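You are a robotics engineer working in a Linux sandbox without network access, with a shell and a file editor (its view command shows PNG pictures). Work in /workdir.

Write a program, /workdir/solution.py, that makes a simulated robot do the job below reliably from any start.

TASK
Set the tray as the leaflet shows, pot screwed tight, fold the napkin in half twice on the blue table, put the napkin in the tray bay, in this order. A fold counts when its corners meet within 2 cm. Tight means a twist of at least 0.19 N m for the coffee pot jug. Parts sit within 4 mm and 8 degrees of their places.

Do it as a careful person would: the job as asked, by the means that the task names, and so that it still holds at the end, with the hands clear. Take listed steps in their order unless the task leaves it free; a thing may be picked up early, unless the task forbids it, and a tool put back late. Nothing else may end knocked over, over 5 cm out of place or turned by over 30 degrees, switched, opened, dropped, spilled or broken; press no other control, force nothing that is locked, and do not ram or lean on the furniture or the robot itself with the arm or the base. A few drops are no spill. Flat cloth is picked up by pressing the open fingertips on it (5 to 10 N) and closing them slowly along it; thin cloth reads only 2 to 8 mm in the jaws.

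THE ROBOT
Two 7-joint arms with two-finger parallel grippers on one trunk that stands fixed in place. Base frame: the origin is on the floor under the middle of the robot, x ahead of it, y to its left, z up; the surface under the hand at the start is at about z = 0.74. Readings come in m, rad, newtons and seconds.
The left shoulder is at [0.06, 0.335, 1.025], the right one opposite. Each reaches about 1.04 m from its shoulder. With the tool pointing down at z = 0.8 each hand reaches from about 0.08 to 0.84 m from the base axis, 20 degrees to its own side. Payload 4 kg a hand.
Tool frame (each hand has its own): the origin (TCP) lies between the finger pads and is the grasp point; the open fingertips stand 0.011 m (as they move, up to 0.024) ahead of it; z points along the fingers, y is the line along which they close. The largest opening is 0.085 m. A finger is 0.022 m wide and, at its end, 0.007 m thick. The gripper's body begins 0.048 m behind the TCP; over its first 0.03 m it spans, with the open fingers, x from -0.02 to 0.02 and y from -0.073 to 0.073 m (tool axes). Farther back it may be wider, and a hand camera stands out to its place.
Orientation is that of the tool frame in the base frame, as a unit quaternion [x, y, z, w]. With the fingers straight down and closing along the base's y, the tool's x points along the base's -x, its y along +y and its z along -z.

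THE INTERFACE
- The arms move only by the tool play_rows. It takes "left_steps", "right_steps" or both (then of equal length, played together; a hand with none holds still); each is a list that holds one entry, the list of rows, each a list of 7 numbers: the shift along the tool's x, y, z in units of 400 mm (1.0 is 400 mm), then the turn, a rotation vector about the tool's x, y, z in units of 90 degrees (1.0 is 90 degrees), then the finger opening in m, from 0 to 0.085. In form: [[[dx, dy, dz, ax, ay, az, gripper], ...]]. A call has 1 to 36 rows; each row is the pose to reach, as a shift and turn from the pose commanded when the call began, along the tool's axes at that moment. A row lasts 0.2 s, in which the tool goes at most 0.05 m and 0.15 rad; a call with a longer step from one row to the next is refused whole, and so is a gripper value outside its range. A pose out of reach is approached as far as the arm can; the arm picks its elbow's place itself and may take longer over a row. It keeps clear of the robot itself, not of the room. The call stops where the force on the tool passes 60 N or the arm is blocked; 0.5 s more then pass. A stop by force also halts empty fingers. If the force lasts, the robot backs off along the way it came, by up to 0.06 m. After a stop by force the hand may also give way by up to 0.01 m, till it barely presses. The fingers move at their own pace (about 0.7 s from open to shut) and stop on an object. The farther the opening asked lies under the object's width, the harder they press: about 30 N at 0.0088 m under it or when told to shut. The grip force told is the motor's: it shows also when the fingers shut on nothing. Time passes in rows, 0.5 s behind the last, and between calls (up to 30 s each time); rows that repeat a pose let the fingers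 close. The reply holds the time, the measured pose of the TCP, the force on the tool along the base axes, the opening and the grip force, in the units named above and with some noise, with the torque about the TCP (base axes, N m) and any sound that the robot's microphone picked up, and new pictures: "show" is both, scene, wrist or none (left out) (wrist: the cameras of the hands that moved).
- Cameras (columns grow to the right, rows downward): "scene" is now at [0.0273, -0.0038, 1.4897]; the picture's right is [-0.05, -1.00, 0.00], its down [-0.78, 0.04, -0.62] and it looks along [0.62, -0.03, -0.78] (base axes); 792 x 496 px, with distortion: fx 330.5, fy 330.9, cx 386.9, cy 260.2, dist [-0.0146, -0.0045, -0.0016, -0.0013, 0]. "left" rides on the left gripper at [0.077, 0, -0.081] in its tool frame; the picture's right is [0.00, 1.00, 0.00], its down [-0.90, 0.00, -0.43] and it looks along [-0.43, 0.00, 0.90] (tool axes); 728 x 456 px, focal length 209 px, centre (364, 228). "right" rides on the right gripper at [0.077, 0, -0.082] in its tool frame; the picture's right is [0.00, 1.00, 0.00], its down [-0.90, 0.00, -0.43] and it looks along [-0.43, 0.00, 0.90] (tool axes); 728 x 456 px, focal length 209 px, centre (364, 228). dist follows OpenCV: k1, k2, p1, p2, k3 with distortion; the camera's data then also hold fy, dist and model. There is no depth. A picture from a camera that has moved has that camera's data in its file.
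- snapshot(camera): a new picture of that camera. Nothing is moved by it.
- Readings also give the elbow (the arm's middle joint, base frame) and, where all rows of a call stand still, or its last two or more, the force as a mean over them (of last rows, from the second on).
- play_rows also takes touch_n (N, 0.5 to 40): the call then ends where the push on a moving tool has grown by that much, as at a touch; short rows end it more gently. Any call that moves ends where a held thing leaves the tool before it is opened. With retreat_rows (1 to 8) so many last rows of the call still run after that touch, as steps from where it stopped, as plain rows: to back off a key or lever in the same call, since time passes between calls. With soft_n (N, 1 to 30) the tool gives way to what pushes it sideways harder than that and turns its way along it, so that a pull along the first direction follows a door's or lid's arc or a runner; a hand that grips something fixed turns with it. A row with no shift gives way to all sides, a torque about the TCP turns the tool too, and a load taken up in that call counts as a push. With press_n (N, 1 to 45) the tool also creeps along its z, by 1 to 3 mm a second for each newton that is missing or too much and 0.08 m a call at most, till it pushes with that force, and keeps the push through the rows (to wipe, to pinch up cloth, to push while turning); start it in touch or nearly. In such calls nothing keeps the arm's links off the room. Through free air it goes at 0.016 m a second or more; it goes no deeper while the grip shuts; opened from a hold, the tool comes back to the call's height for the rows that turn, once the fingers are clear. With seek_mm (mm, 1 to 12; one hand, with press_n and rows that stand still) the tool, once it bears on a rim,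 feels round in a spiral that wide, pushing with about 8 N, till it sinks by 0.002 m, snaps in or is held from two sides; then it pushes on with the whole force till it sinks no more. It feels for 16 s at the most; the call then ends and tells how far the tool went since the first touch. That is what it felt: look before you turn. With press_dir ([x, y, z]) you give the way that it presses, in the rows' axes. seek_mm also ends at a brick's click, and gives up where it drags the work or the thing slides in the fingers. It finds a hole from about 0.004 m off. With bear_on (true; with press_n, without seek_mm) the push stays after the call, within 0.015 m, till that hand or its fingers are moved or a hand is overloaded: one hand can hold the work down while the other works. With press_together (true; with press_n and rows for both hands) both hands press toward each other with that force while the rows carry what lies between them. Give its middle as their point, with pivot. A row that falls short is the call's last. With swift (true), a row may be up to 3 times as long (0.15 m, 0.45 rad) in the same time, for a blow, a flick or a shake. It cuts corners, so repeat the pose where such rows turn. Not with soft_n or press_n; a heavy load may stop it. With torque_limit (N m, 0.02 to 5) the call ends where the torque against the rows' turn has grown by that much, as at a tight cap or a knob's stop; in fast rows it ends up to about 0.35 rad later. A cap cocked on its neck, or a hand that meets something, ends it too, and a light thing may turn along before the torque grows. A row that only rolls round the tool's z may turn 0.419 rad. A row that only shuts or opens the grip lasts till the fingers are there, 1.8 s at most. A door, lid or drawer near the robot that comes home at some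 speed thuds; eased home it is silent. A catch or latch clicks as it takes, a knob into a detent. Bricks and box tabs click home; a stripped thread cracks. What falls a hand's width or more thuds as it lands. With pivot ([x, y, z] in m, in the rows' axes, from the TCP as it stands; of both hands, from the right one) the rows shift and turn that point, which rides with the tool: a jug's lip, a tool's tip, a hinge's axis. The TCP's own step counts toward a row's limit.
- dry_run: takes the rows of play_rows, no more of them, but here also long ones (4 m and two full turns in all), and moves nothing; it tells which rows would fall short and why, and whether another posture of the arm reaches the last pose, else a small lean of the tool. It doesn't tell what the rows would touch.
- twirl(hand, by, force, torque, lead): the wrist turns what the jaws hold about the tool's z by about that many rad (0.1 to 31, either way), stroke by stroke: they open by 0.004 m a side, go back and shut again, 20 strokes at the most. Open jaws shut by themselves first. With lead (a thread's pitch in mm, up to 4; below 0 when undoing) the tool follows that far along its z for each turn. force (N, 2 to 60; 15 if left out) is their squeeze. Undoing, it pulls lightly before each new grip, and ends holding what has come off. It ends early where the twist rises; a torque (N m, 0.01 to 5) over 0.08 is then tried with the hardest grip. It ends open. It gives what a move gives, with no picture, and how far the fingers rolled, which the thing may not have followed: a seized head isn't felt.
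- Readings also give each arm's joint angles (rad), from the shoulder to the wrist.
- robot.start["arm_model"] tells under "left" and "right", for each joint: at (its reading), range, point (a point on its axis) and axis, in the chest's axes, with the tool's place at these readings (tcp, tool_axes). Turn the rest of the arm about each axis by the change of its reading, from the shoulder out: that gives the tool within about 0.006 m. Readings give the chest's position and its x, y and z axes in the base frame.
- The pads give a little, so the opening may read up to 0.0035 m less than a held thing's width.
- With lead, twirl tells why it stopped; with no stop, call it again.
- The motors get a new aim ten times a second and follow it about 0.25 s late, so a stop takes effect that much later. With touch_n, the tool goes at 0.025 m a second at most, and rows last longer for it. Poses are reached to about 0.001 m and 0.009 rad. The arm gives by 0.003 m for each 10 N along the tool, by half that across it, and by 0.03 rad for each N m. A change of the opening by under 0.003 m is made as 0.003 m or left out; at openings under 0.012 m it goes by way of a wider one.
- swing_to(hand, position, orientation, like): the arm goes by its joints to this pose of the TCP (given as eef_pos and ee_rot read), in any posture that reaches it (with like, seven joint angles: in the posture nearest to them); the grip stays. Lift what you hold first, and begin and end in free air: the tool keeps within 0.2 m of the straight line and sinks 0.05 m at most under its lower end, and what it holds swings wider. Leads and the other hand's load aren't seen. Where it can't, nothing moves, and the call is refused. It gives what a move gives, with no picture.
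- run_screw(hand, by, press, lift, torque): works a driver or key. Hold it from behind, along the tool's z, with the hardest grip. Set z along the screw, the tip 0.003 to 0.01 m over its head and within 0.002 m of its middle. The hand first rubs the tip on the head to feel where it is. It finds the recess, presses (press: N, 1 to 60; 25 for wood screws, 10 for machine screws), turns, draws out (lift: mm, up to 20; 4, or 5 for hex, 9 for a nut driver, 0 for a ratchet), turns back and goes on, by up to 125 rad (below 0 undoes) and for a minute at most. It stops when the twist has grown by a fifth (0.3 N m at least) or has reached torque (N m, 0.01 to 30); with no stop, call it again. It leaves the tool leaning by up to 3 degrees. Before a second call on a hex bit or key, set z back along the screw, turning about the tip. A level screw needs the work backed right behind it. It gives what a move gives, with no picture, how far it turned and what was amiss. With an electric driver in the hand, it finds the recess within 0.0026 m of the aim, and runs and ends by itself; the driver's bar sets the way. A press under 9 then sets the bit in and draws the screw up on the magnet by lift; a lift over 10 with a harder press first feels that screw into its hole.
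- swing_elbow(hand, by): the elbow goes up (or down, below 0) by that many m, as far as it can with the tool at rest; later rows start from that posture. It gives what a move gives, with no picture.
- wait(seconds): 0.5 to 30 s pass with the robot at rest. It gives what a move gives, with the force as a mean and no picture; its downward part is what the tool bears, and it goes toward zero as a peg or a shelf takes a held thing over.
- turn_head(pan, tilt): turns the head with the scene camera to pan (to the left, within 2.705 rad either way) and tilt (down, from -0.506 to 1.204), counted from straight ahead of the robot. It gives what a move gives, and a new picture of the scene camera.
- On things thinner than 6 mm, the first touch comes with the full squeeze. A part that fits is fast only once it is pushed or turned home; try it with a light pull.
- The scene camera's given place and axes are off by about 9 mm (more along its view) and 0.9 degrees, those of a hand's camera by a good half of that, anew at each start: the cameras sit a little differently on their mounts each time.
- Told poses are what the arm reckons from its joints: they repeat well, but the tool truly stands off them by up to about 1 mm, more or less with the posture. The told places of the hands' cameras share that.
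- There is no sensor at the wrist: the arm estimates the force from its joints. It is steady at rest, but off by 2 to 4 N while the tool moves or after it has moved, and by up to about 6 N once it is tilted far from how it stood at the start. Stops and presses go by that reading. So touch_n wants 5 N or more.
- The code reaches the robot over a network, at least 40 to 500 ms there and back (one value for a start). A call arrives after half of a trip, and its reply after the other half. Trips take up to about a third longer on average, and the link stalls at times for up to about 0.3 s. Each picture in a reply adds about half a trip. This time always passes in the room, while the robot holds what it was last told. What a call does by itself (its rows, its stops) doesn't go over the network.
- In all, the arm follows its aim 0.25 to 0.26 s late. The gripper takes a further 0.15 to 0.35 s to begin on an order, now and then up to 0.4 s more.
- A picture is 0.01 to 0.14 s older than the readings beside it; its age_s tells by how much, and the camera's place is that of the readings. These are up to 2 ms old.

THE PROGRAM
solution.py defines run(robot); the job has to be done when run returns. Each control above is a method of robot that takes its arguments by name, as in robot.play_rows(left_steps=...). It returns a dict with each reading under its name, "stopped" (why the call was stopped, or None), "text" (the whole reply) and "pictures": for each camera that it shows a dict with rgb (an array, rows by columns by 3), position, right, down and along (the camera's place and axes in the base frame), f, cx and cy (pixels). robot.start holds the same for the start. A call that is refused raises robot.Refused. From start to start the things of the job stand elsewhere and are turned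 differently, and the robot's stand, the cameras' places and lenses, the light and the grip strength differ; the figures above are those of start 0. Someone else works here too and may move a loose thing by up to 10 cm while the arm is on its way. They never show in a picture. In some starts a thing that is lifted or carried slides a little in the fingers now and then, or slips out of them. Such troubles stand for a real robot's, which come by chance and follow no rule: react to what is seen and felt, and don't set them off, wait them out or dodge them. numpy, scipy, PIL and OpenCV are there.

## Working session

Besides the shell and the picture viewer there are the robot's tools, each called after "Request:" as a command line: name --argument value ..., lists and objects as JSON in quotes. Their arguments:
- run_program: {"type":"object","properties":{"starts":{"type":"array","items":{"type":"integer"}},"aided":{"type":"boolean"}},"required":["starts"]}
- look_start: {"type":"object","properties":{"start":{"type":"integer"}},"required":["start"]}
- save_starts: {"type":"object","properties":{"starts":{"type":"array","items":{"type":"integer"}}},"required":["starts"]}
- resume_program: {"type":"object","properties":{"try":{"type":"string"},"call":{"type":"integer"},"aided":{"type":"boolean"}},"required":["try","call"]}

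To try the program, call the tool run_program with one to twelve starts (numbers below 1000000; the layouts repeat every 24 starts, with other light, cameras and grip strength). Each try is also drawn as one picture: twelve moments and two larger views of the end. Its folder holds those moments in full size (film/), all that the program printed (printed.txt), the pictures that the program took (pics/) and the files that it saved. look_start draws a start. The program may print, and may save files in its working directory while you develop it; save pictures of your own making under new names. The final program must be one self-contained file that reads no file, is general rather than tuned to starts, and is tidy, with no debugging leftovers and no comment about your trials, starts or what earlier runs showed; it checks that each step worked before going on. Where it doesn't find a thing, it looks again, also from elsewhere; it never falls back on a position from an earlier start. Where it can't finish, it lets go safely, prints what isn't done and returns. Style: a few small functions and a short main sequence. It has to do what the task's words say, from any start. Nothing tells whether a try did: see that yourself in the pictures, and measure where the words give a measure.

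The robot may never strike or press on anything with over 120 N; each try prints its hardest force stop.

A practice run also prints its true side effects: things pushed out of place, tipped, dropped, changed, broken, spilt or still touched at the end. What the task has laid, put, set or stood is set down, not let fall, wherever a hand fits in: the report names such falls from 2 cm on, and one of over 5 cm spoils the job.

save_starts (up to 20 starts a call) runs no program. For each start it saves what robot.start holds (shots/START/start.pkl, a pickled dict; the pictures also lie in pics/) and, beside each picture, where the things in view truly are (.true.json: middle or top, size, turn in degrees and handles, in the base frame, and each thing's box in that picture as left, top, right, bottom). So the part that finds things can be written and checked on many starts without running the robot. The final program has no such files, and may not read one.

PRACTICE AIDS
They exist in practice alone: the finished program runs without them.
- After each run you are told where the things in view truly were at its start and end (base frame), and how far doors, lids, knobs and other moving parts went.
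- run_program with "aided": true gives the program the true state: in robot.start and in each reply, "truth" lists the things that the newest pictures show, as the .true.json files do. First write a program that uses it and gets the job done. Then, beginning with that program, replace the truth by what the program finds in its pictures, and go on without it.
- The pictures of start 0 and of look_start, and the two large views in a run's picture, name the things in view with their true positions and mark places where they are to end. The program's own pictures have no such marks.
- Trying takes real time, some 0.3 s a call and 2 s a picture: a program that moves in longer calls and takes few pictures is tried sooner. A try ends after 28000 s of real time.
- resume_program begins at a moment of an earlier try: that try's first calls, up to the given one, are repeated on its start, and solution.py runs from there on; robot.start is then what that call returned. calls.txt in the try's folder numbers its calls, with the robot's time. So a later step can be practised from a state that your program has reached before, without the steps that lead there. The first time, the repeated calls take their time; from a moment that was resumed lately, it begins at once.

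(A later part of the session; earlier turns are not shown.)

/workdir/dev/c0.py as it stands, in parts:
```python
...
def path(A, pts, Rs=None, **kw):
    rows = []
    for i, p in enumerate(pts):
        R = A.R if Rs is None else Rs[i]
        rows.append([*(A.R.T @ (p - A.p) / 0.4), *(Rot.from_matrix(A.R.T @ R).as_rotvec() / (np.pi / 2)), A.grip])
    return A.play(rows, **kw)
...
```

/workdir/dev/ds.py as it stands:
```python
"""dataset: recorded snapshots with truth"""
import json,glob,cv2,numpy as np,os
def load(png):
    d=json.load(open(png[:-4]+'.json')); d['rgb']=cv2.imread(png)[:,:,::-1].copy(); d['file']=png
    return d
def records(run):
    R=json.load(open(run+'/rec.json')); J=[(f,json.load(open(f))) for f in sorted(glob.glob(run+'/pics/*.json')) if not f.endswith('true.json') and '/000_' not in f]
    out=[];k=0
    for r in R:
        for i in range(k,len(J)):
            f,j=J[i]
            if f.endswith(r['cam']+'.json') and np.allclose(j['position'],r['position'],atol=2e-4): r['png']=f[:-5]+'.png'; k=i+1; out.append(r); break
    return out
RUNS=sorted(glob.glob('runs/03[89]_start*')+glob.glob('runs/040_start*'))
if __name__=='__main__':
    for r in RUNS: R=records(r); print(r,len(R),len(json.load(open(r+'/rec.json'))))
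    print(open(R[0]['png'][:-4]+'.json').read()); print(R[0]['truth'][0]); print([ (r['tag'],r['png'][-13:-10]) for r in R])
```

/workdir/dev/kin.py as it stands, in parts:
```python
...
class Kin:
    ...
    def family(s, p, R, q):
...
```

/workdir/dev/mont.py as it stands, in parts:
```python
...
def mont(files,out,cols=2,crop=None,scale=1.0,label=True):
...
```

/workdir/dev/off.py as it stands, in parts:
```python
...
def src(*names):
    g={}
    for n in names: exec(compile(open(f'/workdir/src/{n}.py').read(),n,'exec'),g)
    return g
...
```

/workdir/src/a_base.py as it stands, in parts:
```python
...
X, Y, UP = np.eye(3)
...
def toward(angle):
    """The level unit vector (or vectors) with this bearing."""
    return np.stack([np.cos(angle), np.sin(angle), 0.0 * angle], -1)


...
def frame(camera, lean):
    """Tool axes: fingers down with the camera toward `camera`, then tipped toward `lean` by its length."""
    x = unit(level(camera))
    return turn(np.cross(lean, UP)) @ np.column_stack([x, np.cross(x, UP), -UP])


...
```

Request:
run_program --starts '[243,245,250,258,267,269,274,282]' --aided true

```text
start 243: the program ran to its end; ended at 205 s after 70 calls; force stops 0; side effects: none; picture: runs/047_start243/film.png
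truly, at the start (base frame, m): coffee pot boiler middle [0.829, -0.126, 0.772], turned -115.0 degrees; coffee funnel middle [0.52, -0.388, 0.779], turned -96.0 degrees; filter gasket middle [0.512, -0.458, 0.762], turned -96.0 degrees; coffee pot lid middle [0.722, -0.093, 0.757], turned -93.0 degrees; demitasse middle [0.642, -0.683, 0.762], turned 11.0 degrees; demitasse middle [0.537, -0.553, 0.762], turned 161.0 degrees; blue sugar bowl middle [0.548, -0.074, 0.758], turned -85.0 degrees; sugar bowl lid middle [0.624, -0.128, 0.755], turned -107.0 degrees; coffee pot jug middle [0.529, -0.2, 0.775], turned 96.0 degrees; napkin middle [0.678, 0.186, 0.74], its own corners [[0.57, 0.38, 0.741], [0.487, 0.089, 0.741], [0.778, 0.0, 0.741], [0.86, 0.291, 0.742]], 100% lying open; blue table top [0.815, -0.15, 0.74], turned -90.0 degrees; tray bay top [0.72, -0.482, 0.745], turned -90.0 degrees; funnel rest middle [0.516, -0.423, 0.759], turned -96.0 degrees; coffee tray middle [0.72, -0.4, 0.75], turned -90.0 degrees
truly, at the end (base frame, m): coffee pot boiler middle [0.829, -0.126, 0.772], turned -115.0 degrees; coffee funnel middle [0.52, -0.388, 0.779], turned -96.0 degrees; filter gasket middle [0.512, -0.458, 0.762], turned -96.0 degrees; coffee pot lid middle [0.722, -0.093, 0.757], turned -93.0 degrees; demitasse middle [0.642, -0.683, 0.762], turned 11.0 degrees; demitasse middle [0.537, -0.553, 0.762], turned 161.0 degrees; blue sugar bowl middle [0.548, -0.074, 0.758], turned -85.0 degrees; sugar bowl lid middle [0.624, -0.128, 0.755], turned -107.0 degrees; coffee pot jug middle [0.529, -0.2, 0.775], turned 96.0 degrees; napkin middle [0.713, -0.5, 0.753], its own corners [[0.64, -0.564, 0.747], [0.643, -0.566, 0.747], [0.651, -0.563, 0.747], [0.646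, -0.57, 0.754]], 24% lying open; blue table top [0.815, -0.15, 0.74], turned -90.0 degrees; tray bay top [0.72, -0.482, 0.745], turned -90.0 degrees; coffee tray middle [0.72, -0.4, 0.75], turned -90.0 degrees; funnel rest middle [0.516, -0.423, 0.759], turned -96.0 degrees; coffee tray leaflet middle [0.999, -0.43, 0.873], turned -102.0 degrees
{} square 12 g[-4 4 5][-6 5 3] | bay 11  |

start 245: the program ran to its end; ended at 204 s after 70 calls; force stops 0; side effects: none; picture: runs/047_start245/film.png
truly, at the start (base frame, m): coffee pot boiler middle [0.7, -0.075, 0.772], turned -90.0 degrees; coffee funnel middle [0.425, -0.244, 0.779], turned -86.0 degrees; filter gasket middle [0.43, -0.314, 0.762], turned -86.0 degrees; coffee pot lid middle [0.603, -0.097, 0.757], turned -91.0 degrees; demitasse middle [0.455, -0.478, 0.762], turned -108.0 degrees; demitasse middle [0.472, -0.629, 0.762], turned 56.0 degrees; blue sugar bowl middle [0.847, -0.047, 0.758], turned 162.0 degrees; sugar bowl lid middle [0.548, -0.012, 0.755], turned -84.0 degrees; coffee pot jug middle [0.41, -0.106, 0.775], turned 100.0 degrees; napkin middle [0.571, 0.205, 0.74], its own corners [[0.374, 0.306, 0.741], [0.467, 0.019, 0.741], [0.758, 0.108, 0.741], [0.664, 0.395, 0.742]], 100% lying open; blue table top [0.715, -0.1, 0.74], turned -90.0 degrees; tray bay top [0.62, -0.432, 0.745], turned -90.0 degrees; coffee tray middle [0.62, -0.35, 0.75], turned -90.0 degrees; funnel rest middle [0.427, -0.279, 0.759], turned -86.0 degrees; coffee tray leaflet middle [0.889, -0.34, 0.873], turned -96.0 degrees
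truly, at the end (base frame, m): coffee pot boiler middle [0.7, -0.075, 0.772], turned -90.0 degrees; coffee funnel middle [0.425, -0.244, 0.779], turned -86.0 degrees; filter gasket middle [0.43, -0.314, 0.762], turned -86.0 degrees; coffee pot lid middle [0.603, -0.097, 0.757], turned -91.0 degrees; demitasse middle [0.455, -0.478, 0.762], turned -108.0 degrees; demitasse middle [0.472, -0.629, 0.762], turned 56.0 degrees; blue sugar bowl middle [0.847, -0.047, 0.758], turned 162.0 degrees; sugar bowl lid middle [0.548, -0.012, 0.755], turned -84.0 degrees; coffee pot jug middle [0.41, -0.106, 0.775], turned 100.0 degrees; napkin middle [0.616, -0.444, 0.753], its own corners [[0.543, -0.523, 0.747], [0.544, -0.517, 0.747], [0.549, -0.513, 0.747], [0.556, -0.512, 0.752]], 25% lying open; blue table top [0.715, -0.1, 0.74], turned -90.0 degrees; tray bay top [0.62, -0.432, 0.745], turned -90.0 degrees; coffee tray middle [0.62, -0.35, 0.75], turned -90.0 degrees; funnel rest middle [0.427, -0.279, 0.759], turned -86.0 degrees; coffee tray leaflet middle [0.889, -0.34, 0.873], turned -96.0 degrees
{} square 15 g[-2 4 6][-10 6 2] | bay 17  |

start 250: the program ran to its end; ended at 174 s after 70 calls; force stops 0; side effects: none; picture: runs/047_start250/film.png
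truly, at the start (base frame, m): coffee pot boiler middle [0.891, -0.11, 0.772], turned -92.0 degrees; coffee funnel middle [0.482, -0.268, 0.779], turned -85.0 degrees; filter gasket middle [0.488, -0.338, 0.762], turned -85.0 degrees; coffee pot lid middle [0.698, -0.054, 0.757], turned -78.0 degrees; demitasse middle [0.488, -0.432, 0.762], turned -109.0 degrees; demitasse middle [0.472, -0.583, 0.762], turned 137.0 degrees; blue sugar bowl middle [0.481, -0.033, 0.758], turned -105.0 degrees; sugar bowl lid middle [0.615, -0.082, 0.755], turned -90.0 degrees; coffee pot jug middle [0.473, -0.139, 0.775], turned -22.0 degrees; napkin middle [0.696, 0.169, 0.74], its own corners [[0.542, 0.329, 0.741], [0.537, 0.027, 0.741], [0.84, 0.015, 0.741], [0.846, 0.317, 0.742]], 100% lying open; blue table top [0.765, -0.1, 0.74], turned -90.0 degrees; tray bay top [0.67, -0.432, 0.745], turned -90.0 degrees; funnel rest middle [0.485, -0.303, 0.759], turned -85.0 degrees; coffee tray middle [0.67, -0.35, 0.75], turned -90.0 degrees
truly, at the end (base frame, m): coffee pot boiler middle [0.891, -0.11, 0.772], turned -92.0 degrees; coffee funnel middle [0.482, -0.268, 0.779], turned -85.0 degrees; filter gasket middle [0.488, -0.338, 0.762], turned -85.0 degrees; coffee pot lid middle [0.698, -0.054, 0.757], turned -78.0 degrees; demitasse middle [0.488, -0.432, 0.762], turned -109.0 degrees; demitasse middle [0.472, -0.583, 0.762], turned 137.0 degrees; blue sugar bowl middle [0.481, -0.033, 0.758], turned -105.0 degrees; sugar bowl lid middle [0.615, -0.082, 0.755], turned -90.0 degrees; coffee pot jug middle [0.473, -0.139, 0.775], turned -22.0 degrees; napkin middle [0.661, -0.442, 0.753], its own corners [[0.588, -0.521, 0.748], [0.595, -0.519, 0.747], [0.601, -0.518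, 0.747], [0.602, -0.515, 0.752]], 24% lying open; blue table top [0.765, -0.1, 0.74], turned -90.0 degrees; tray bay top [0.67, -0.432, 0.745], turned -90.0 degrees; coffee tray middle [0.67, -0.35, 0.75], turned -90.0 degrees; funnel rest middle [0.485, -0.303, 0.759], turned -85.0 degrees; coffee tray leaflet middle [0.912, -0.403, 0.873], turned -88.0 degrees
{} square 17 g[-3 4 5][-11 5 1] | bay 15  |

start 258: the program ran to its end; ended at 216 s after 84 calls; force stops 0; side effects: none; picture: runs/047_start258/film.png
truly, at the start (base frame, m): coffee pot boiler middle [0.805, -0.078, 0.772], turned -114.0 degrees; coffee funnel middle [0.531, -0.25, 0.779], turned -102.0 degrees; filter gasket middle [0.517, -0.319, 0.762], turned -102.0 degrees; coffee pot lid middle [0.7, -0.08, 0.757], turned -90.0 degrees; demitasse middle [0.554, -0.439, 0.762], turned 45.0 degrees; demitasse middle [0.651, -0.593, 0.762], turned 28.0 degrees; blue sugar bowl middle [0.525, -0.021, 0.758], turned -159.0 degrees; sugar bowl lid middle [0.624, -0.097, 0.755], turned -89.0 degrees; coffee pot jug middle [0.518, -0.13, 0.775], turned -11.0 degrees; napkin middle [0.686, 0.198, 0.74], its own corners [[0.523, 0.349, 0.741], [0.535, 0.047, 0.741], [0.839, 0.053, 0.741], [0.827, 0.355, 0.742]], 100% lying open; blue table top [0.815, -0.1, 0.74], turned -90.0 degrees; tray bay top [0.72, -0.432, 0.745], turned -90.0 degrees; funnel rest middle [0.524, -0.284, 0.759], turned -102.0 degrees; coffee tray middle [0.72, -0.35, 0.75], turned -90.0 degrees
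truly, at the end (base frame, m): coffee pot boiler middle [0.805, -0.078, 0.772], turned -114.0 degrees; coffee funnel middle [0.531, -0.25, 0.779], turned -102.0 degrees; filter gasket middle [0.517, -0.319, 0.762], turned -102.0 degrees; coffee pot lid middle [0.7, -0.08, 0.757], turned -90.0 degrees; demitasse middle [0.554, -0.439, 0.762], turned 45.0 degrees; demitasse middle [0.651, -0.593, 0.762], turned 28.0 degrees; blue sugar bowl middle [0.526, -0.022, 0.758], turned -159.0 degrees; sugar bowl lid middle [0.624, -0.097, 0.755], turned -89.0 degrees; coffee pot jug middle [0.518, -0.13, 0.775], turned -11.0 degrees; napkin middle [0.709, -0.399, 0.76], its own corners [[0.675, -0.24, 0.781], [0.651, -0.518, 0.746], [0.679, -0.508, 0.757], [0.761, -0.326, 0.753]], 36% lying open; blue table top [0.815, -0.1, 0.74], turned -90.0 degrees; tray bay top [0.72, -0.432, 0.745], turned -90.0 degrees; coffee tray middle [0.72, -0.35, 0.75], turned -90.0 degrees; funnel rest middle [0.524, -0.284, 0.759], turned -102.0 degrees; coffee tray leaflet middle [1.01, -0.255, 0.873], turned -89.0 degrees
{} square 128 g[-3 6 4][-5 6 3] | bay 281  | FAILED the napkin does not lie within the bay

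start 267: the program ran to its end; ended at 186 s after 70 calls; force stops 0; side effects: none; picture: runs/047_start267/film.png
truly, at the start (base frame, m): coffee pot boiler middle [0.829, -0.125, 0.772], turned -115.0 degrees; coffee funnel middle [0.52, -0.388, 0.779], turned -96.0 degrees; filter gasket middle [0.512, -0.458, 0.762], turned -96.0 degrees; coffee pot lid middle [0.722, -0.093, 0.757], turned -93.0 degrees; demitasse middle [0.642, -0.683, 0.762], turned 11.0 degrees; demitasse middle [0.537, -0.553, 0.762], turned 161.0 degrees; blue sugar bowl middle [0.548, -0.074, 0.758], turned -85.0 degrees; sugar bowl lid middle [0.624, -0.128, 0.755], turned -107.0 degrees; coffee pot jug middle [0.529, -0.2, 0.775], turned 96.0 degrees; napkin middle [0.677, 0.186, 0.74], its own corners [[0.57, 0.38, 0.741], [0.487, 0.089, 0.741], [0.778, 0.001, 0.741], [0.86, 0.291, 0.742]], 100% lying open; blue table top [0.815, -0.15, 0.74], turned -90.0 degrees; tray bay top [0.72, -0.482, 0.745], turned -90.0 degrees; funnel rest middle [0.516, -0.423, 0.759], turned -96.0 degrees; coffee tray middle [0.72, -0.4, 0.75], turned -90.0 degrees
truly, at the end (base frame, m): coffee pot boiler middle [0.829, -0.125, 0.772], turned -115.0 degrees; coffee funnel middle [0.52, -0.388, 0.779], turned -96.0 degrees; filter gasket middle [0.512, -0.458, 0.762], turned -96.0 degrees; coffee pot lid middle [0.722, -0.093, 0.757], turned -93.0 degrees; demitasse middle [0.642, -0.683, 0.762], turned 11.0 degrees; demitasse middle [0.537, -0.553, 0.762], turned 161.0 degrees; blue sugar bowl middle [0.548, -0.074, 0.758], turned -85.0 degrees; sugar bowl lid middle [0.624, -0.128, 0.755], turned -107.0 degrees; coffee pot jug middle [0.529, -0.2, 0.775], turned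 96.0 degrees; napkin middle [0.714, -0.495, 0.753], its own corners [[0.642, -0.569, 0.747], [0.645, -0.567, 0.747], [0.649, -0.562, 0.747], [0.647, -0.561, 0.753]], 24% lying open; blue table top [0.815, -0.15, 0.74], turned -90.0 degrees; tray bay top [0.72, -0.482, 0.745], turned -90.0 degrees; coffee tray middle [0.72, -0.4, 0.75], turned -90.0 degrees; funnel rest middle [0.516, -0.423, 0.759], turned -96.0 degrees; coffee tray leaflet middle [1.0, -0.43, 0.873], turned -102.0 degrees
{} square 15 g[-2 4 4][-6 5 3] | bay 11  |

start 269: the program ran to its end; ended at 189 s after 70 calls; force stops 0; side effects: none; picture: runs/047_start269/film.png
truly, at the start (base frame, m): coffee pot boiler middle [0.7, -0.075, 0.772], turned -90.0 degrees; coffee funnel middle [0.425, -0.244, 0.779], turned -86.0 degrees; filter gasket middle [0.43, -0.314, 0.762], turned -86.0 degrees; coffee pot lid middle [0.603, -0.097, 0.757], turned -91.0 degrees; demitasse middle [0.455, -0.478, 0.762], turned -108.0 degrees; demitasse middle [0.472, -0.629, 0.762], turned 56.0 degrees; blue sugar bowl middle [0.847, -0.047, 0.758], turned 162.0 degrees; sugar bowl lid middle [0.548, -0.012, 0.755], turned -84.0 degrees; coffee pot jug middle [0.41, -0.106, 0.775], turned 100.0 degrees; napkin middle [0.571, 0.205, 0.74], its own corners [[0.374, 0.306, 0.741], [0.467, 0.019, 0.741], [0.758, 0.108, 0.741], [0.664, 0.395, 0.742]], 100% lying open; tray bay top [0.62, -0.432, 0.745], turned -90.0 degrees; funnel rest middle [0.427, -0.279, 0.759], turned -86.0 degrees; coffee tray middle [0.62, -0.35, 0.75], turned -90.0 degrees; coffee tray leaflet middle [0.889, -0.34, 0.873], turned -96.0 degrees
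truly, at the end (base frame, m): coffee pot boiler middle [0.7, -0.075, 0.772], turned -90.0 degrees; coffee funnel middle [0.425, -0.244, 0.779], turned -86.0 degrees; filter gasket middle [0.43, -0.314, 0.762], turned -86.0 degrees; coffee pot lid middle [0.603, -0.097, 0.757], turned -91.0 degrees; demitasse middle [0.455, -0.478, 0.762], turned -108.0 degrees; demitasse middle [0.472, -0.629, 0.762], turned 56.0 degrees; blue sugar bowl middle [0.847, -0.047, 0.758], turned 162.0 degrees; sugar bowl lid middle [0.548, -0.012, 0.755], turned -84.0 degrees; coffee pot jug middle [0.41, -0.106, 0.775], turned 100.0 degrees; napkin middle [0.613, -0.444, 0.754], its own corners [[0.537, -0.514, 0.747], [0.544, -0.515, 0.748], [0.548, -0.513, 0.748], [0.542, -0.508, 0.753]], 24% lying open; blue table top [0.715, -0.1, 0.74], turned -90.0 degrees; tray bay top [0.62, -0.432, 0.745], turned -90.0 degrees; coffee tray middle [0.62, -0.35, 0.75], turned -90.0 degrees; funnel rest middle [0.427, -0.279, 0.759], turned -86.0 degrees; coffee tray leaflet middle [0.889, -0.34, 0.873], turned -96.0 degrees
{} square 11 g[-3 5 6][-4 7 2] | bay 11  |

start 274: the program ran to its end; ended at 189 s after 70 calls; force stops 0; side effects: none; picture: runs/047_start274/film.png
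truly, at the start (base frame, m): coffee pot boiler middle [0.891, -0.11, 0.772], turned -92.0 degrees; coffee funnel middle [0.482, -0.268, 0.779], turned -85.0 degrees; filter gasket middle [0.488, -0.338, 0.762], turned -85.0 degrees; coffee pot lid middle [0.698, -0.054, 0.757], turned -78.0 degrees; demitasse middle [0.488, -0.432, 0.762], turned -109.0 degrees; demitasse middle [0.472, -0.583, 0.762], turned 137.0 degrees; blue sugar bowl middle [0.481, -0.033, 0.758], turned -105.0 degrees; sugar bowl lid middle [0.615, -0.082, 0.755], turned -90.0 degrees; coffee pot jug middle [0.473, -0.139, 0.775], turned -22.0 degrees; napkin middle [0.696, 0.169, 0.74], its own corners [[0.542, 0.329, 0.741], [0.537, 0.027, 0.741], [0.84, 0.015, 0.741], [0.846, 0.317, 0.742]], 100% lying open; blue table top [0.765, -0.1, 0.74], turned -90.0 degrees; tray bay top [0.67, -0.432, 0.745], turned -90.0 degrees; funnel rest middle [0.485, -0.303, 0.759], turned -85.0 degrees; coffee tray middle [0.67, -0.35, 0.75], turned -90.0 degrees
truly, at the end (base frame, m): coffee pot boiler middle [0.891, -0.11, 0.772], turned -92.0 degrees; coffee funnel middle [0.482, -0.268, 0.779], turned -85.0 degrees; filter gasket middle [0.488, -0.338, 0.762], turned -85.0 degrees; coffee pot lid middle [0.698, -0.054, 0.757], turned -78.0 degrees; demitasse middle [0.488, -0.432, 0.762], turned -109.0 degrees; demitasse middle [0.472, -0.583, 0.762], turned 137.0 degrees; blue sugar bowl middle [0.481, -0.033, 0.758], turned -105.0 degrees; sugar bowl lid middle [0.615, -0.082, 0.755], turned -90.0 degrees; coffee pot jug middle [0.473, -0.139, 0.775], turned -22.0 degrees; napkin middle [0.662, -0.443, 0.753], its own corners [[0.597, -0.523, 0.748], [0.595, -0.517, 0.747], [0.6, -0.514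, 0.747], [0.599, -0.511, 0.752]], 25% lying open; blue table top [0.765, -0.1, 0.74], turned -90.0 degrees; tray bay top [0.67, -0.432, 0.745], turned -90.0 degrees; coffee tray middle [0.67, -0.35, 0.75], turned -90.0 degrees; funnel rest middle [0.485, -0.303, 0.759], turned -85.0 degrees; coffee tray leaflet middle [0.912, -0.403, 0.873], turned -88.0 degrees
{} square 10 g[-3 5 7][-5 6 2] | bay 12  |

start 282: the program ran to its end; ended at 206 s after 78 calls; force stops 0; side effects: none; picture: runs/047_start282/film.png
truly, at the start (base frame, m): coffee pot boiler middle [0.805, -0.078, 0.772], turned -114.0 degrees; coffee funnel middle [0.531, -0.25, 0.779], turned -102.0 degrees; filter gasket middle [0.516, -0.319, 0.762], turned -102.0 degrees; coffee pot lid middle [0.7, -0.08, 0.757], turned -90.0 degrees; demitasse middle [0.554, -0.439, 0.762], turned 45.0 degrees; demitasse middle [0.651, -0.594, 0.762], turned 28.0 degrees; blue sugar bowl middle [0.525, -0.021, 0.758], turned -159.0 degrees; sugar bowl lid middle [0.624, -0.097, 0.755], turned -89.0 degrees; coffee pot jug middle [0.518, -0.13, 0.775], turned -11.0 degrees; napkin middle [0.686, 0.198, 0.74], its own corners [[0.523, 0.349, 0.741], [0.535, 0.047, 0.741], [0.839, 0.053, 0.741], [0.827, 0.355, 0.742]], 100% lying open; blue table top [0.815, -0.1, 0.74], turned -90.0 degrees; tray bay top [0.72, -0.432, 0.745], turned -90.0 degrees; funnel rest middle [0.524, -0.284, 0.759], turned -102.0 degrees; coffee tray middle [0.72, -0.35, 0.75], turned -90.0 degrees
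truly, at the end (base frame, m): coffee pot boiler middle [0.805, -0.078, 0.772], turned -114.0 degrees; coffee funnel middle [0.531, -0.25, 0.779], turned -102.0 degrees; filter gasket middle [0.516, -0.319, 0.762], turned -102.0 degrees; coffee pot lid middle [0.7, -0.08, 0.757], turned -90.0 degrees; demitasse middle [0.554, -0.439, 0.762], turned 45.0 degrees; demitasse middle [0.651, -0.594, 0.762], turned 28.0 degrees; blue sugar bowl middle [0.525, -0.021, 0.758], turned -159.0 degrees; sugar bowl lid middle [0.624, -0.097, 0.755], turned -89.0 degrees; coffee pot jug middle [0.518, -0.13, 0.775], turned -11.0 degrees; napkin middle [0.707, -0.445, 0.753], its own corners [[0.645, -0.518, 0.753], [0.642, -0.517, 0.747], [0.648, -0.52, 0.747], [0.653, -0.518, 0.756]], 24% lying open; blue table top [0.815, -0.1, 0.74], turned -90.0 degrees; tray bay top [0.72, -0.432, 0.745], turned -90.0 degrees; coffee tray middle [0.72, -0.35, 0.75], turned -90.0 degrees; funnel rest middle [0.524, -0.284, 0.759], turned -102.0 degrees; coffee tray leaflet middle [1.01, -0.255, 0.873], turned -89.0 degrees
{} square 20 g[-3 5 5][-6 5 0] | bay 14  |
```

```bash
cd /workdir; for s in 243 245 250 258 267 269 274 282; do echo "== $s"; grep -E "strip|square|bay|scooped|flipped|pinch|NOT OK" runs/047_start$s/log.txt | cut -c1-200; done; rm -f v/m.png; python - <<'E'
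import sys,json,glob; sys.path.insert(0,'dev')
from off import *
F=[r['png'] for r in records('runs/047_start258') if r['tag']=='fold_second']+[r['png'] for r in records('runs/047_start282') if r['tag']=='fold_second'][-1:]
mont(F,'v/m.png',2)
E
```

```text
== 243
87 pinch [1.9 3.6]
108 strip top-low R[-4 4 5] L[-6 5 3] over[16 20 14 20] z[-8 -3 -6 -3] seen-mean R[-1 -1] L[-2 1] sides[139 304 151 298]
127 scooped [1.9]
135 flipped [1.9 2.4]
158 square S=12 x[1 -2 -4 5] y[-1 2 5 -5] z[-7 -3 2 2] over[23] seen-mean[-3 -1] sides[153 141 151 140] top 0.766 
171 scooped [4]
204 bay S=11 x[6 -2 -5 1] y[3 0 2 -4] z[7 7 7 14] over[-191] seen-mean[-3 -2] sides[145 146 141 130] top 0.777 [68 50 -77 60 -77 -86 64 -80]
== 245
89 pinch [3.6 4.3]
110 strip top-low R[-2 4 6] L[-10 6 2] over[20 22 4 14] z[-8 -2 0 2] seen-mean R[1 -2] L[-3 0] sides[144 305 151 299]
129 scooped [2.3]
137 flipped [2 2]
156 square S=15 x[-2 -4 -4 9] y[-2 2 -2 1] z[-7 -3 -3 5] over[20] seen-mean[-2 -1] sides[152 147 149 155] top 0.774 
170 scooped [3.2]
203 bay S=17 x[1 -4 -5 8] y[3 -1 -7 4] z[7 7 7 12] over[-193] seen-mean[-3 -3] sides[144 151 140 129] top 0.776 [66 59 -77 63 -75 -88 64 -69]
== 250
72 pinch [2.8 2.4]
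89 strip top-low R[-3 4 5] L[-11 5 1] over[18 21 1 12] z[-6 -1 1 2] seen-mean R[1 -2] L[-3 1] sides[142 305 151 296]
104 scooped [2.4]
112 flipped [2 2]
132 square S=17 x[0 -1 -7 7] y[-2 2 1 0] z[-4 -3 -4 6] over[22] seen-mean[-4 -1] sides[154 146 155 154] top 0.769 
144 scooped [3.2]
174 bay S=15 x[5 -1 -8 6] y[0 -1 -3 3] z[7 7 8 12] over[-190] seen-mean[-7 1] sides[144 147 142 128] top 0.78 [57 63 -87 62 -80 -85 61 -64]
== 258
96 pinch [2.2 2.2]
114 strip top-low R[-3 6 4] L[-5 6 3] over[17 20 13 18] z[-8 -4 -4 -1] seen-mean R[2 -2] L[2 2] sides[147 306 151 299]
129 NOT OK right [-5.6 -2.3 -7.4] [0.87 1.29 -0.82 1 1.54 1.12 3.06] None
130 NOT OK right [0.035 0.009 0.01] [0.86 1.3 -0.89 1 1.59 1.16 3.07] None
130 scooped [0.076]
138 flipped [2.2 0]
155 square S=128 x[-48 -48 58 36] y[-39 -33 33 39] z[-6 -3 3 2] over[-23] seen-mean[-46 -38] sides[155 156 148 159] top 0.768 
167 scooped [2.2]
176 scooped [2.2]
185 scooped [3.2]
215 bay S=281 x[-12 -40 -16 70] y[-110 -120 158 72] z[17 6 41 13] over[-238] seen-mean[-62 -125] sides[152 300 126 198] top 0.792 [60 106 -54 207 -90 -91 37 -90]
== 267
81 pinch [3.3 3]
83 NOT OK left [-2 -0.3 -9] [-0.28 1.02 -0.74 1.04 0.65 1.3 1.47] right [-1 0.2 -4] [0.25 1.04 -0.79 1.02 0.62 1.13 0.39] None
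101 strip top-low R[-2 4 4] L[-6 5 3] over[18 20 14 20] z[-9 -5 -6 -3] seen-mean R[2 1] L[0 2] sides[143 303 150 298]
118 scooped [1.9]
126 flipped [3.3 1.9]
142 square S=15 x[1 -1 -3 2] y[-4 -1 1 3] z[-9 -8 -8 5] over[20] seen-mean[1 0] sides[149 146 149 150] top 0.762 
154 scooped [3.7]
186 bay S=11 x[3 -1 -4 1] y[3 -2 -4 4] z[7 7 7 13] over[-192] seen-mean[-2 1] sides[144 141 141 136] top 0.77 [65 56 -78 57 -77 -83 63 -80]
== 269
80 pinch [2.5 2.1]
99 strip top-low R[-3 5 6] L[-4 7 2] over[18 21 14 18] z[-8 -2 -3 -1] seen-mean R[1 -2] L[0 2] sides[134 306 151 300]
116 scooped [2.1]
124 flipped [3.2 2.1]
143 square S=11 x[2 1 -4 2] y[-3 1 0 2] z[-7 -5 -7 2] over[20] seen-mean[-2 -2] sides[150 150 153 147] top 0.774 
156 scooped [3.2]
189 bay S=11 x[5 1 -6 -1] y[-1 -3 -2 4] z[8 8 7 13] over[-188] seen-mean[-5 1] sides[141 147 137 129] top 0.783 [66 49 -74 67 -81 -79 57 -80]
== 274
87 pinch [2.5 2.2]
105 strip top-low R[-3 5 7] L[-5 6 2] over[17 20 14 19] z[-10 -3 -6 -4] seen-mean R[0 -2] L[0 1] sides[141 306 151 299]
121 scooped [2.2]
128 flipped [2.9 2.2]
146 square S=10 x[-1 -2 -2 4] y[-1 4 -5 2] z[-8 -6 -5 1] over[17] seen-mean[0 1] sides[159 148 146 144] top 0.778 
158 scooped [3.2]
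189 bay S=12 x[2 -3 -1 1] y[2 -1 -7 5] z[7 7 8 12] over[-195] seen-mean[-1 -3] sides[138 150 141 136] top 0.78 [52 63 -86 62 -72 -88 68 -73]
== 282
97 pinch [1.9 2.5]
116 strip top-low R[-3 5 5] L[-6 5 0] over[16 19 13 19] z[-16 -11 -9 -9] seen-mean R[2 0] L[2 1] sides[129 304 147 303]
132 scooped [1.9]
140 flipped [1.9 1.9]
162 square S=20 x[1 -2 -3 5] y[-3 2 3 -2] z[-18 -13 -5 2] over[22] seen-mean[0 2] sides[157 143 146 144] top 0.779 
174 scooped [5.3]
205 bay S=14 x[1 -5 -2 6] y[-2 1 0 0] z[7 7 13 16] over[-196] seen-mean[-1 0] sides[137 145 133 143] top 0.783 [43 62 -94 57 -74 -87 59 -80]
```

View /workdir/v/m.png

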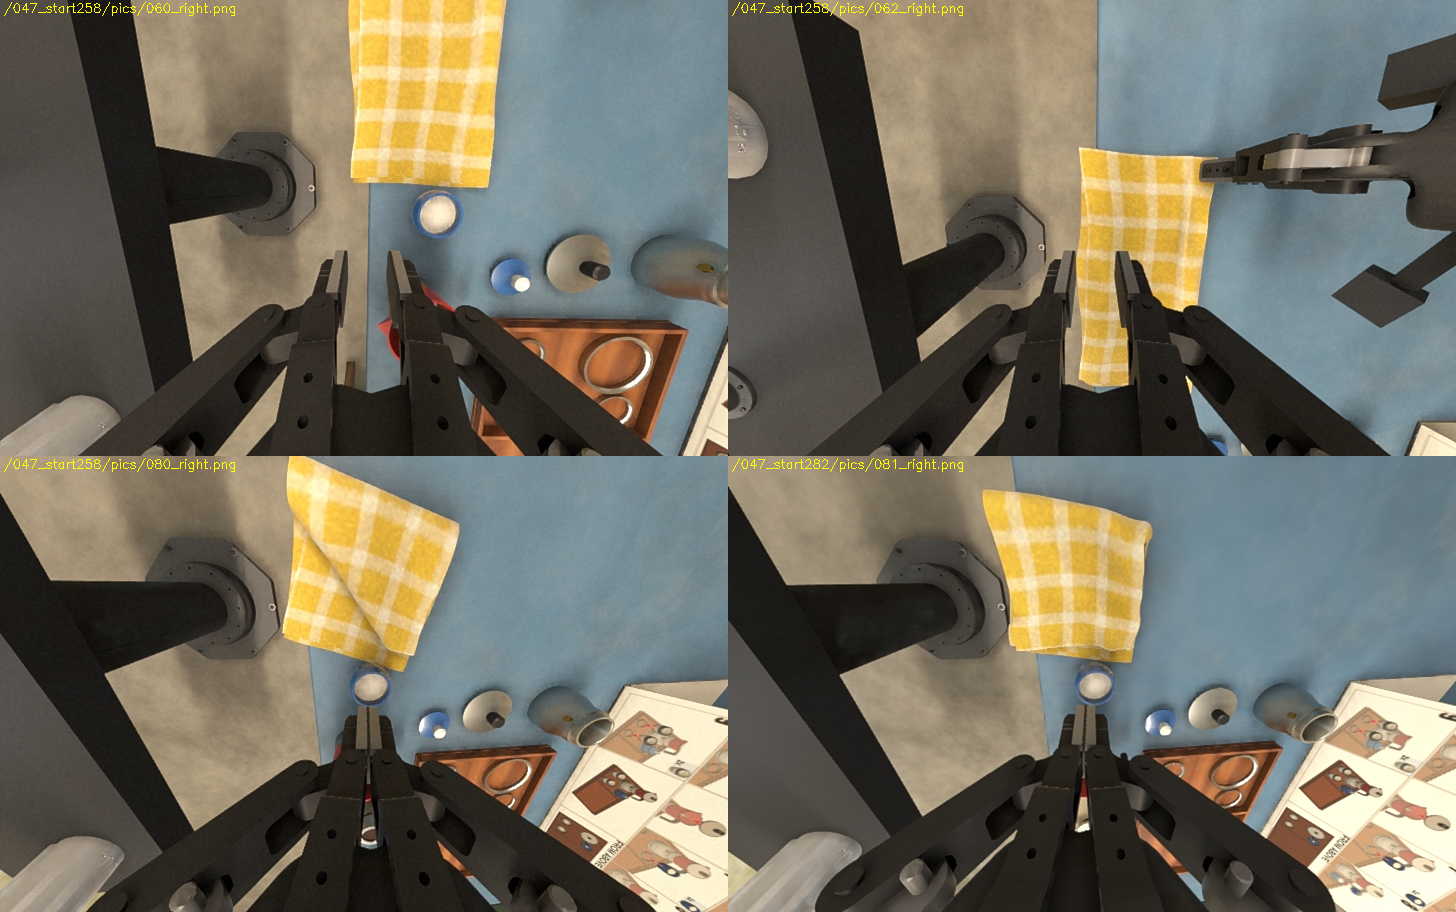

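```bash
cd /workdir && cat dev/kin.py; grep -n "swing_to" runs/047_start258/calls.txt | cut -c1-260; sed -n '62,70p' runs/047_start258/calls.txt | cut -c1-260
```

```text
import numpy as np, pickle
from scipy.spatial.transform import Rotation as Rot
class Kin:
    def __init__(s, start, name):
        m = start['arm_model'][name]; s.m = {k: np.array(v) for k, v in m.items()}; s.o = np.array(start['chest position']); s.A = np.array(start['chest axes']).T
        s.lo, s.hi = s.m['range'].T
    def fk(s, q):
        R, t = s.A.copy(), s.o.copy(); ax, pt = [], []
        Rs = Rot.from_rotvec(s.m['axis'] * (q - s.m['at'])[:, None]).as_matrix()
        for a, p, Q in zip(s.m['axis'], s.m['point'], Rs):
            ax.append(R @ a); pt.append(R @ p + t); t = t + R @ (p - Q @ p); R = R @ Q
        p = R @ s.m['tcp'] + t; ax, pt = np.array(ax), np.array(pt)
        return p, R @ s.m['tool_axes'].T, np.vstack([np.cross(ax, p - pt).T, 0.3 * ax.T]), pt
    def ik(s, p, R, q, n=40, pull=None, k=0.0):
        q = np.array(q, float)
        for i in range(n):
            p0, R0, J, _ = s.fk(q); e = np.r_[p - p0, 0.3 * Rot.from_matrix(R @ R0.T).as_rotvec()]
            Ji = J.T @ np.linalg.inv(J @ J.T + 1e-4 * np.eye(6)); dq = Ji @ e
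            if pull is not None and i < n - 8: dq += k * (np.eye(7) - Ji @ J) @ (pull - q)
            q += dq / max(1, abs(dq).max() / 0.4)
            if pull is None and np.linalg.norm(e) < 1e-4: break
        return q, np.linalg.norm(e)
    def family(s, p, R, q):
        q, e = s.ik(p, R, q); out = [q]
        for sg in (1, -1):
            x = q.copy(); v0 = None
            for i in range(14):
                v = np.linalg.svd(s.fk(x)[2])[2][-1]; v *= np.sign(v @ v0) if v0 is not None else sg * np.sign(v[2]); v0 = v
                x, _ = s.ik(p, R, x + 0.35 * v); out = out + [x] if sg > 0 else [x] + out
        return out
1:1 8.3 s swing_to
2:2 17.2 s swing_to
21:21 52.4 s swing_to
23:23 59.3 s swing_to
50:50 122.8 s swing_to
64:64 159.2 s swing_to
62 155.3 s play_rows
63 155.5 s snapshot
64 159.2 s swing_to
65 160.8 s play_rows
66 164.4 s play_rows
67 167.1 s play_rows
68 169.6 s play_rows
69 173.2 s play_rows
70 175.9 s play_rows
```

```bash
cd /workdir && python - <<'E'
import sys,pickle; sys.path.insert(0,'dev')
from off import *; from kin import *
G=src('a_base'); globals().update(G)
K=Kin(pickle.load(open('shots/0/start.pkl','rb')),'right')
for edge in (.355,.455):
  for heading in (0.25,0.45):
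    way=toward(heading); R=frame(-np.cross(UP,way),0.6*way); across=R[:,1]*np.sign(R[2,1])
    p=np.array([edge,.295,.745])+across*.0425-R[:,2]*.011
    print('edge',edge,'heading',heading)
    for q in K.family(p,R,np.array([0.7,1.1,-0.9,1.5,1.7,1.1,2.7]))[8:21]:
        _,_,_,pt=K.fk(q); print('  ',np.round(q,2),'elbow',np.round(pt[3],2))
E
```

```text
edge 0.355 heading 0.25
   [ 0.95  1.87 -2.18  1.18  2.77  1.95  3.3 ] elbow [ 0.31 -0.01  0.91]
   [ 0.89  1.78 -1.97  1.18  2.56  1.88  3.17] elbow [ 0.33 -0.02  0.94]
   [ 0.85  1.68 -1.76  1.18  2.35  1.79  3.06] elbow [ 0.35 -0.02  0.99]
   [ 0.84  1.57 -1.55  1.18  2.15  1.66  2.97] elbow [ 0.35 -0.02  1.03]
   [ 0.85  1.45 -1.33  1.18  1.96  1.53  2.9 ] elbow [ 0.34 -0.02  1.08]
   [ 0.88  1.34 -1.11  1.18  1.77  1.38  2.86] elbow [ 0.33 -0.02  1.13]
   [ 0.94  1.24 -0.88  1.18  1.59  1.22  2.85] elbow [ 0.3  -0.01  1.17]
   [ 1.02  1.16 -0.65  1.19  1.4   1.08  2.86] elbow [ 0.27 -0.01  1.2 ]
   [ 1.12  1.1  -0.42  1.19  1.21  0.95  2.9 ] elbow [0.23 0.   1.22]
   [ 1.22  1.07 -0.2   1.2   1.01  0.83  2.98] elbow [0.19 0.01 1.23]
   [1.32 1.05 0.02 1.2  0.8  0.74 3.08] elbow [0.16 0.02 1.23]
   [1.42 1.06 0.21 1.21 0.57 0.67 3.21] elbow [0.12 0.03 1.23]
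   [1.5  1.07 0.39 1.22 0.33 0.63 3.36] elbow [0.09 0.04 1.22]
edge 0.355 heading 0.45
   [ 0.89  1.91 -2.19  1.3   2.75  1.9   3.46] elbow [ 0.32 -0.03  0.89]
   [ 0.83  1.81 -1.98  1.29  2.55  1.82  3.33] elbow [ 0.35 -0.04  0.93]
   [ 0.78  1.7  -1.77  1.29  2.36  1.71  3.21] elbow [ 0.37 -0.04  0.98]
   [ 0.77  1.57 -1.56  1.29  2.17  1.58  3.11] elbow [ 0.37 -0.05  1.03]
   [ 0.78  1.45 -1.35  1.29  1.99  1.43  3.03] elbow [ 0.36 -0.05  1.08]
   [ 0.81  1.33 -1.13  1.29  1.82  1.27  2.97] elbow [ 0.35 -0.04  1.13]
   [ 0.88  1.22 -0.9   1.29  1.66  1.11  2.95] elbow [ 0.32 -0.03  1.18]
   [ 0.96  1.13 -0.67  1.3   1.49  0.95  2.95] elbow [ 0.28 -0.02  1.21]
   [ 1.06  1.07 -0.44  1.3   1.31  0.81  2.98] elbow [ 0.24 -0.01  1.23]
   [ 1.17  1.03 -0.22  1.31  1.12  0.68  3.05] elbow [ 0.2  -0.    1.24]
   [ 1.28  1.01 -0.02  1.32  0.91  0.58  3.16] elbow [0.17 0.01 1.25]
   [1.37 1.01 0.16 1.32 0.68 0.5  3.3 ] elbow [0.14 0.02 1.25]
   [1.45 1.02 0.31 1.33 0.43 0.46 3.47] elbow [0.11 0.03 1.24]
edge 0.455 heading 0.25
   [ 0.86  1.85 -2.24  1.01  2.8   1.79  3.48] elbow [ 0.34 -0.03  0.92]
   [ 0.81  1.77 -2.01  1.01  2.59  1.72  3.37] elbow [ 0.36 -0.04  0.95]
   [ 0.77  1.67 -1.79  1.01  2.38  1.64  3.27] elbow [ 0.37 -0.05  0.99]
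   [ 0.76  1.57 -1.56  1.01  2.17  1.53  3.19] elbow [ 0.37 -0.05  1.03]
   [ 0.76  1.47 -1.34  1.01  1.97  1.41  3.12] elbow [ 0.37 -0.05  1.07]
   [ 0.79  1.37 -1.11  1.01  1.77  1.28  3.09] elbow [ 0.35 -0.04  1.11]
   [ 0.85  1.29 -0.87  1.01  1.57  1.15  3.08] elbow [ 0.33 -0.03  1.15]
   [ 0.91  1.22 -0.64  1.02  1.37  1.02  3.09] elbow [ 0.31 -0.02  1.17]
   [ 1.    1.17 -0.41  1.02  1.16  0.9   3.14] elbow [ 0.27 -0.01  1.19]
   [ 1.08  1.13 -0.19  1.03  0.94  0.8   3.21] elbow [0.24 0.   1.2 ]
   [1.17 1.12 0.02 1.03 0.71 0.73 3.32] elbow [0.21 0.02 1.21]
   [1.25 1.12 0.21 1.04 0.47 0.67 3.44] elbow [0.18 0.03 1.21]
   [1.33 1.14 0.39 1.04 0.22 0.64 3.59] elbow [0.16 0.04 1.2 ]
edge 0.455 heading 0.45
   [ 0.8   1.88 -2.26  1.13  2.77  1.74  3.66] elbow [ 0.35 -0.05  0.9 ]
   [ 0.74  1.8  -2.03  1.12  2.57  1.67  3.53] elbow [ 0.37 -0.06  0.94]
   [ 0.7   1.7  -1.81  1.12  2.37  1.57  3.42] elbow [ 0.39 -0.07  0.98]
   [ 0.68  1.59 -1.59  1.12  2.18  1.45  3.33] elbow [ 0.39 -0.07  1.02]
   [ 0.69  1.47 -1.36  1.12  1.99  1.32  3.26] elbow [ 0.39 -0.07  1.07]
   [ 0.72  1.36 -1.14  1.12  1.81  1.17  3.21] elbow [ 0.38 -0.07  1.12]
   [ 0.77  1.27 -0.9   1.12  1.62  1.03  3.19] elbow [ 0.35 -0.06  1.16]
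   [ 0.85  1.19 -0.67  1.13  1.43  0.89  3.2 ] elbow [ 0.32 -0.04  1.19]
   [ 0.93  1.13 -0.45  1.13  1.23  0.76  3.24] elbow [ 0.29 -0.03  1.21]
   [ 1.02  1.09 -0.23  1.14  1.02  0.65  3.32] elbow [ 0.26 -0.01  1.22]
   [ 1.11  1.08 -0.04  1.14  0.79  0.57  3.44] elbow [0.23 0.   1.22]
   [1.19 1.08 0.14 1.15 0.54 0.51 3.58] elbow [0.2  0.01 1.22]
   [1.26 1.09 0.29 1.15 0.29 0.48 3.75] elbow [0.18 0.02 1.22]
```

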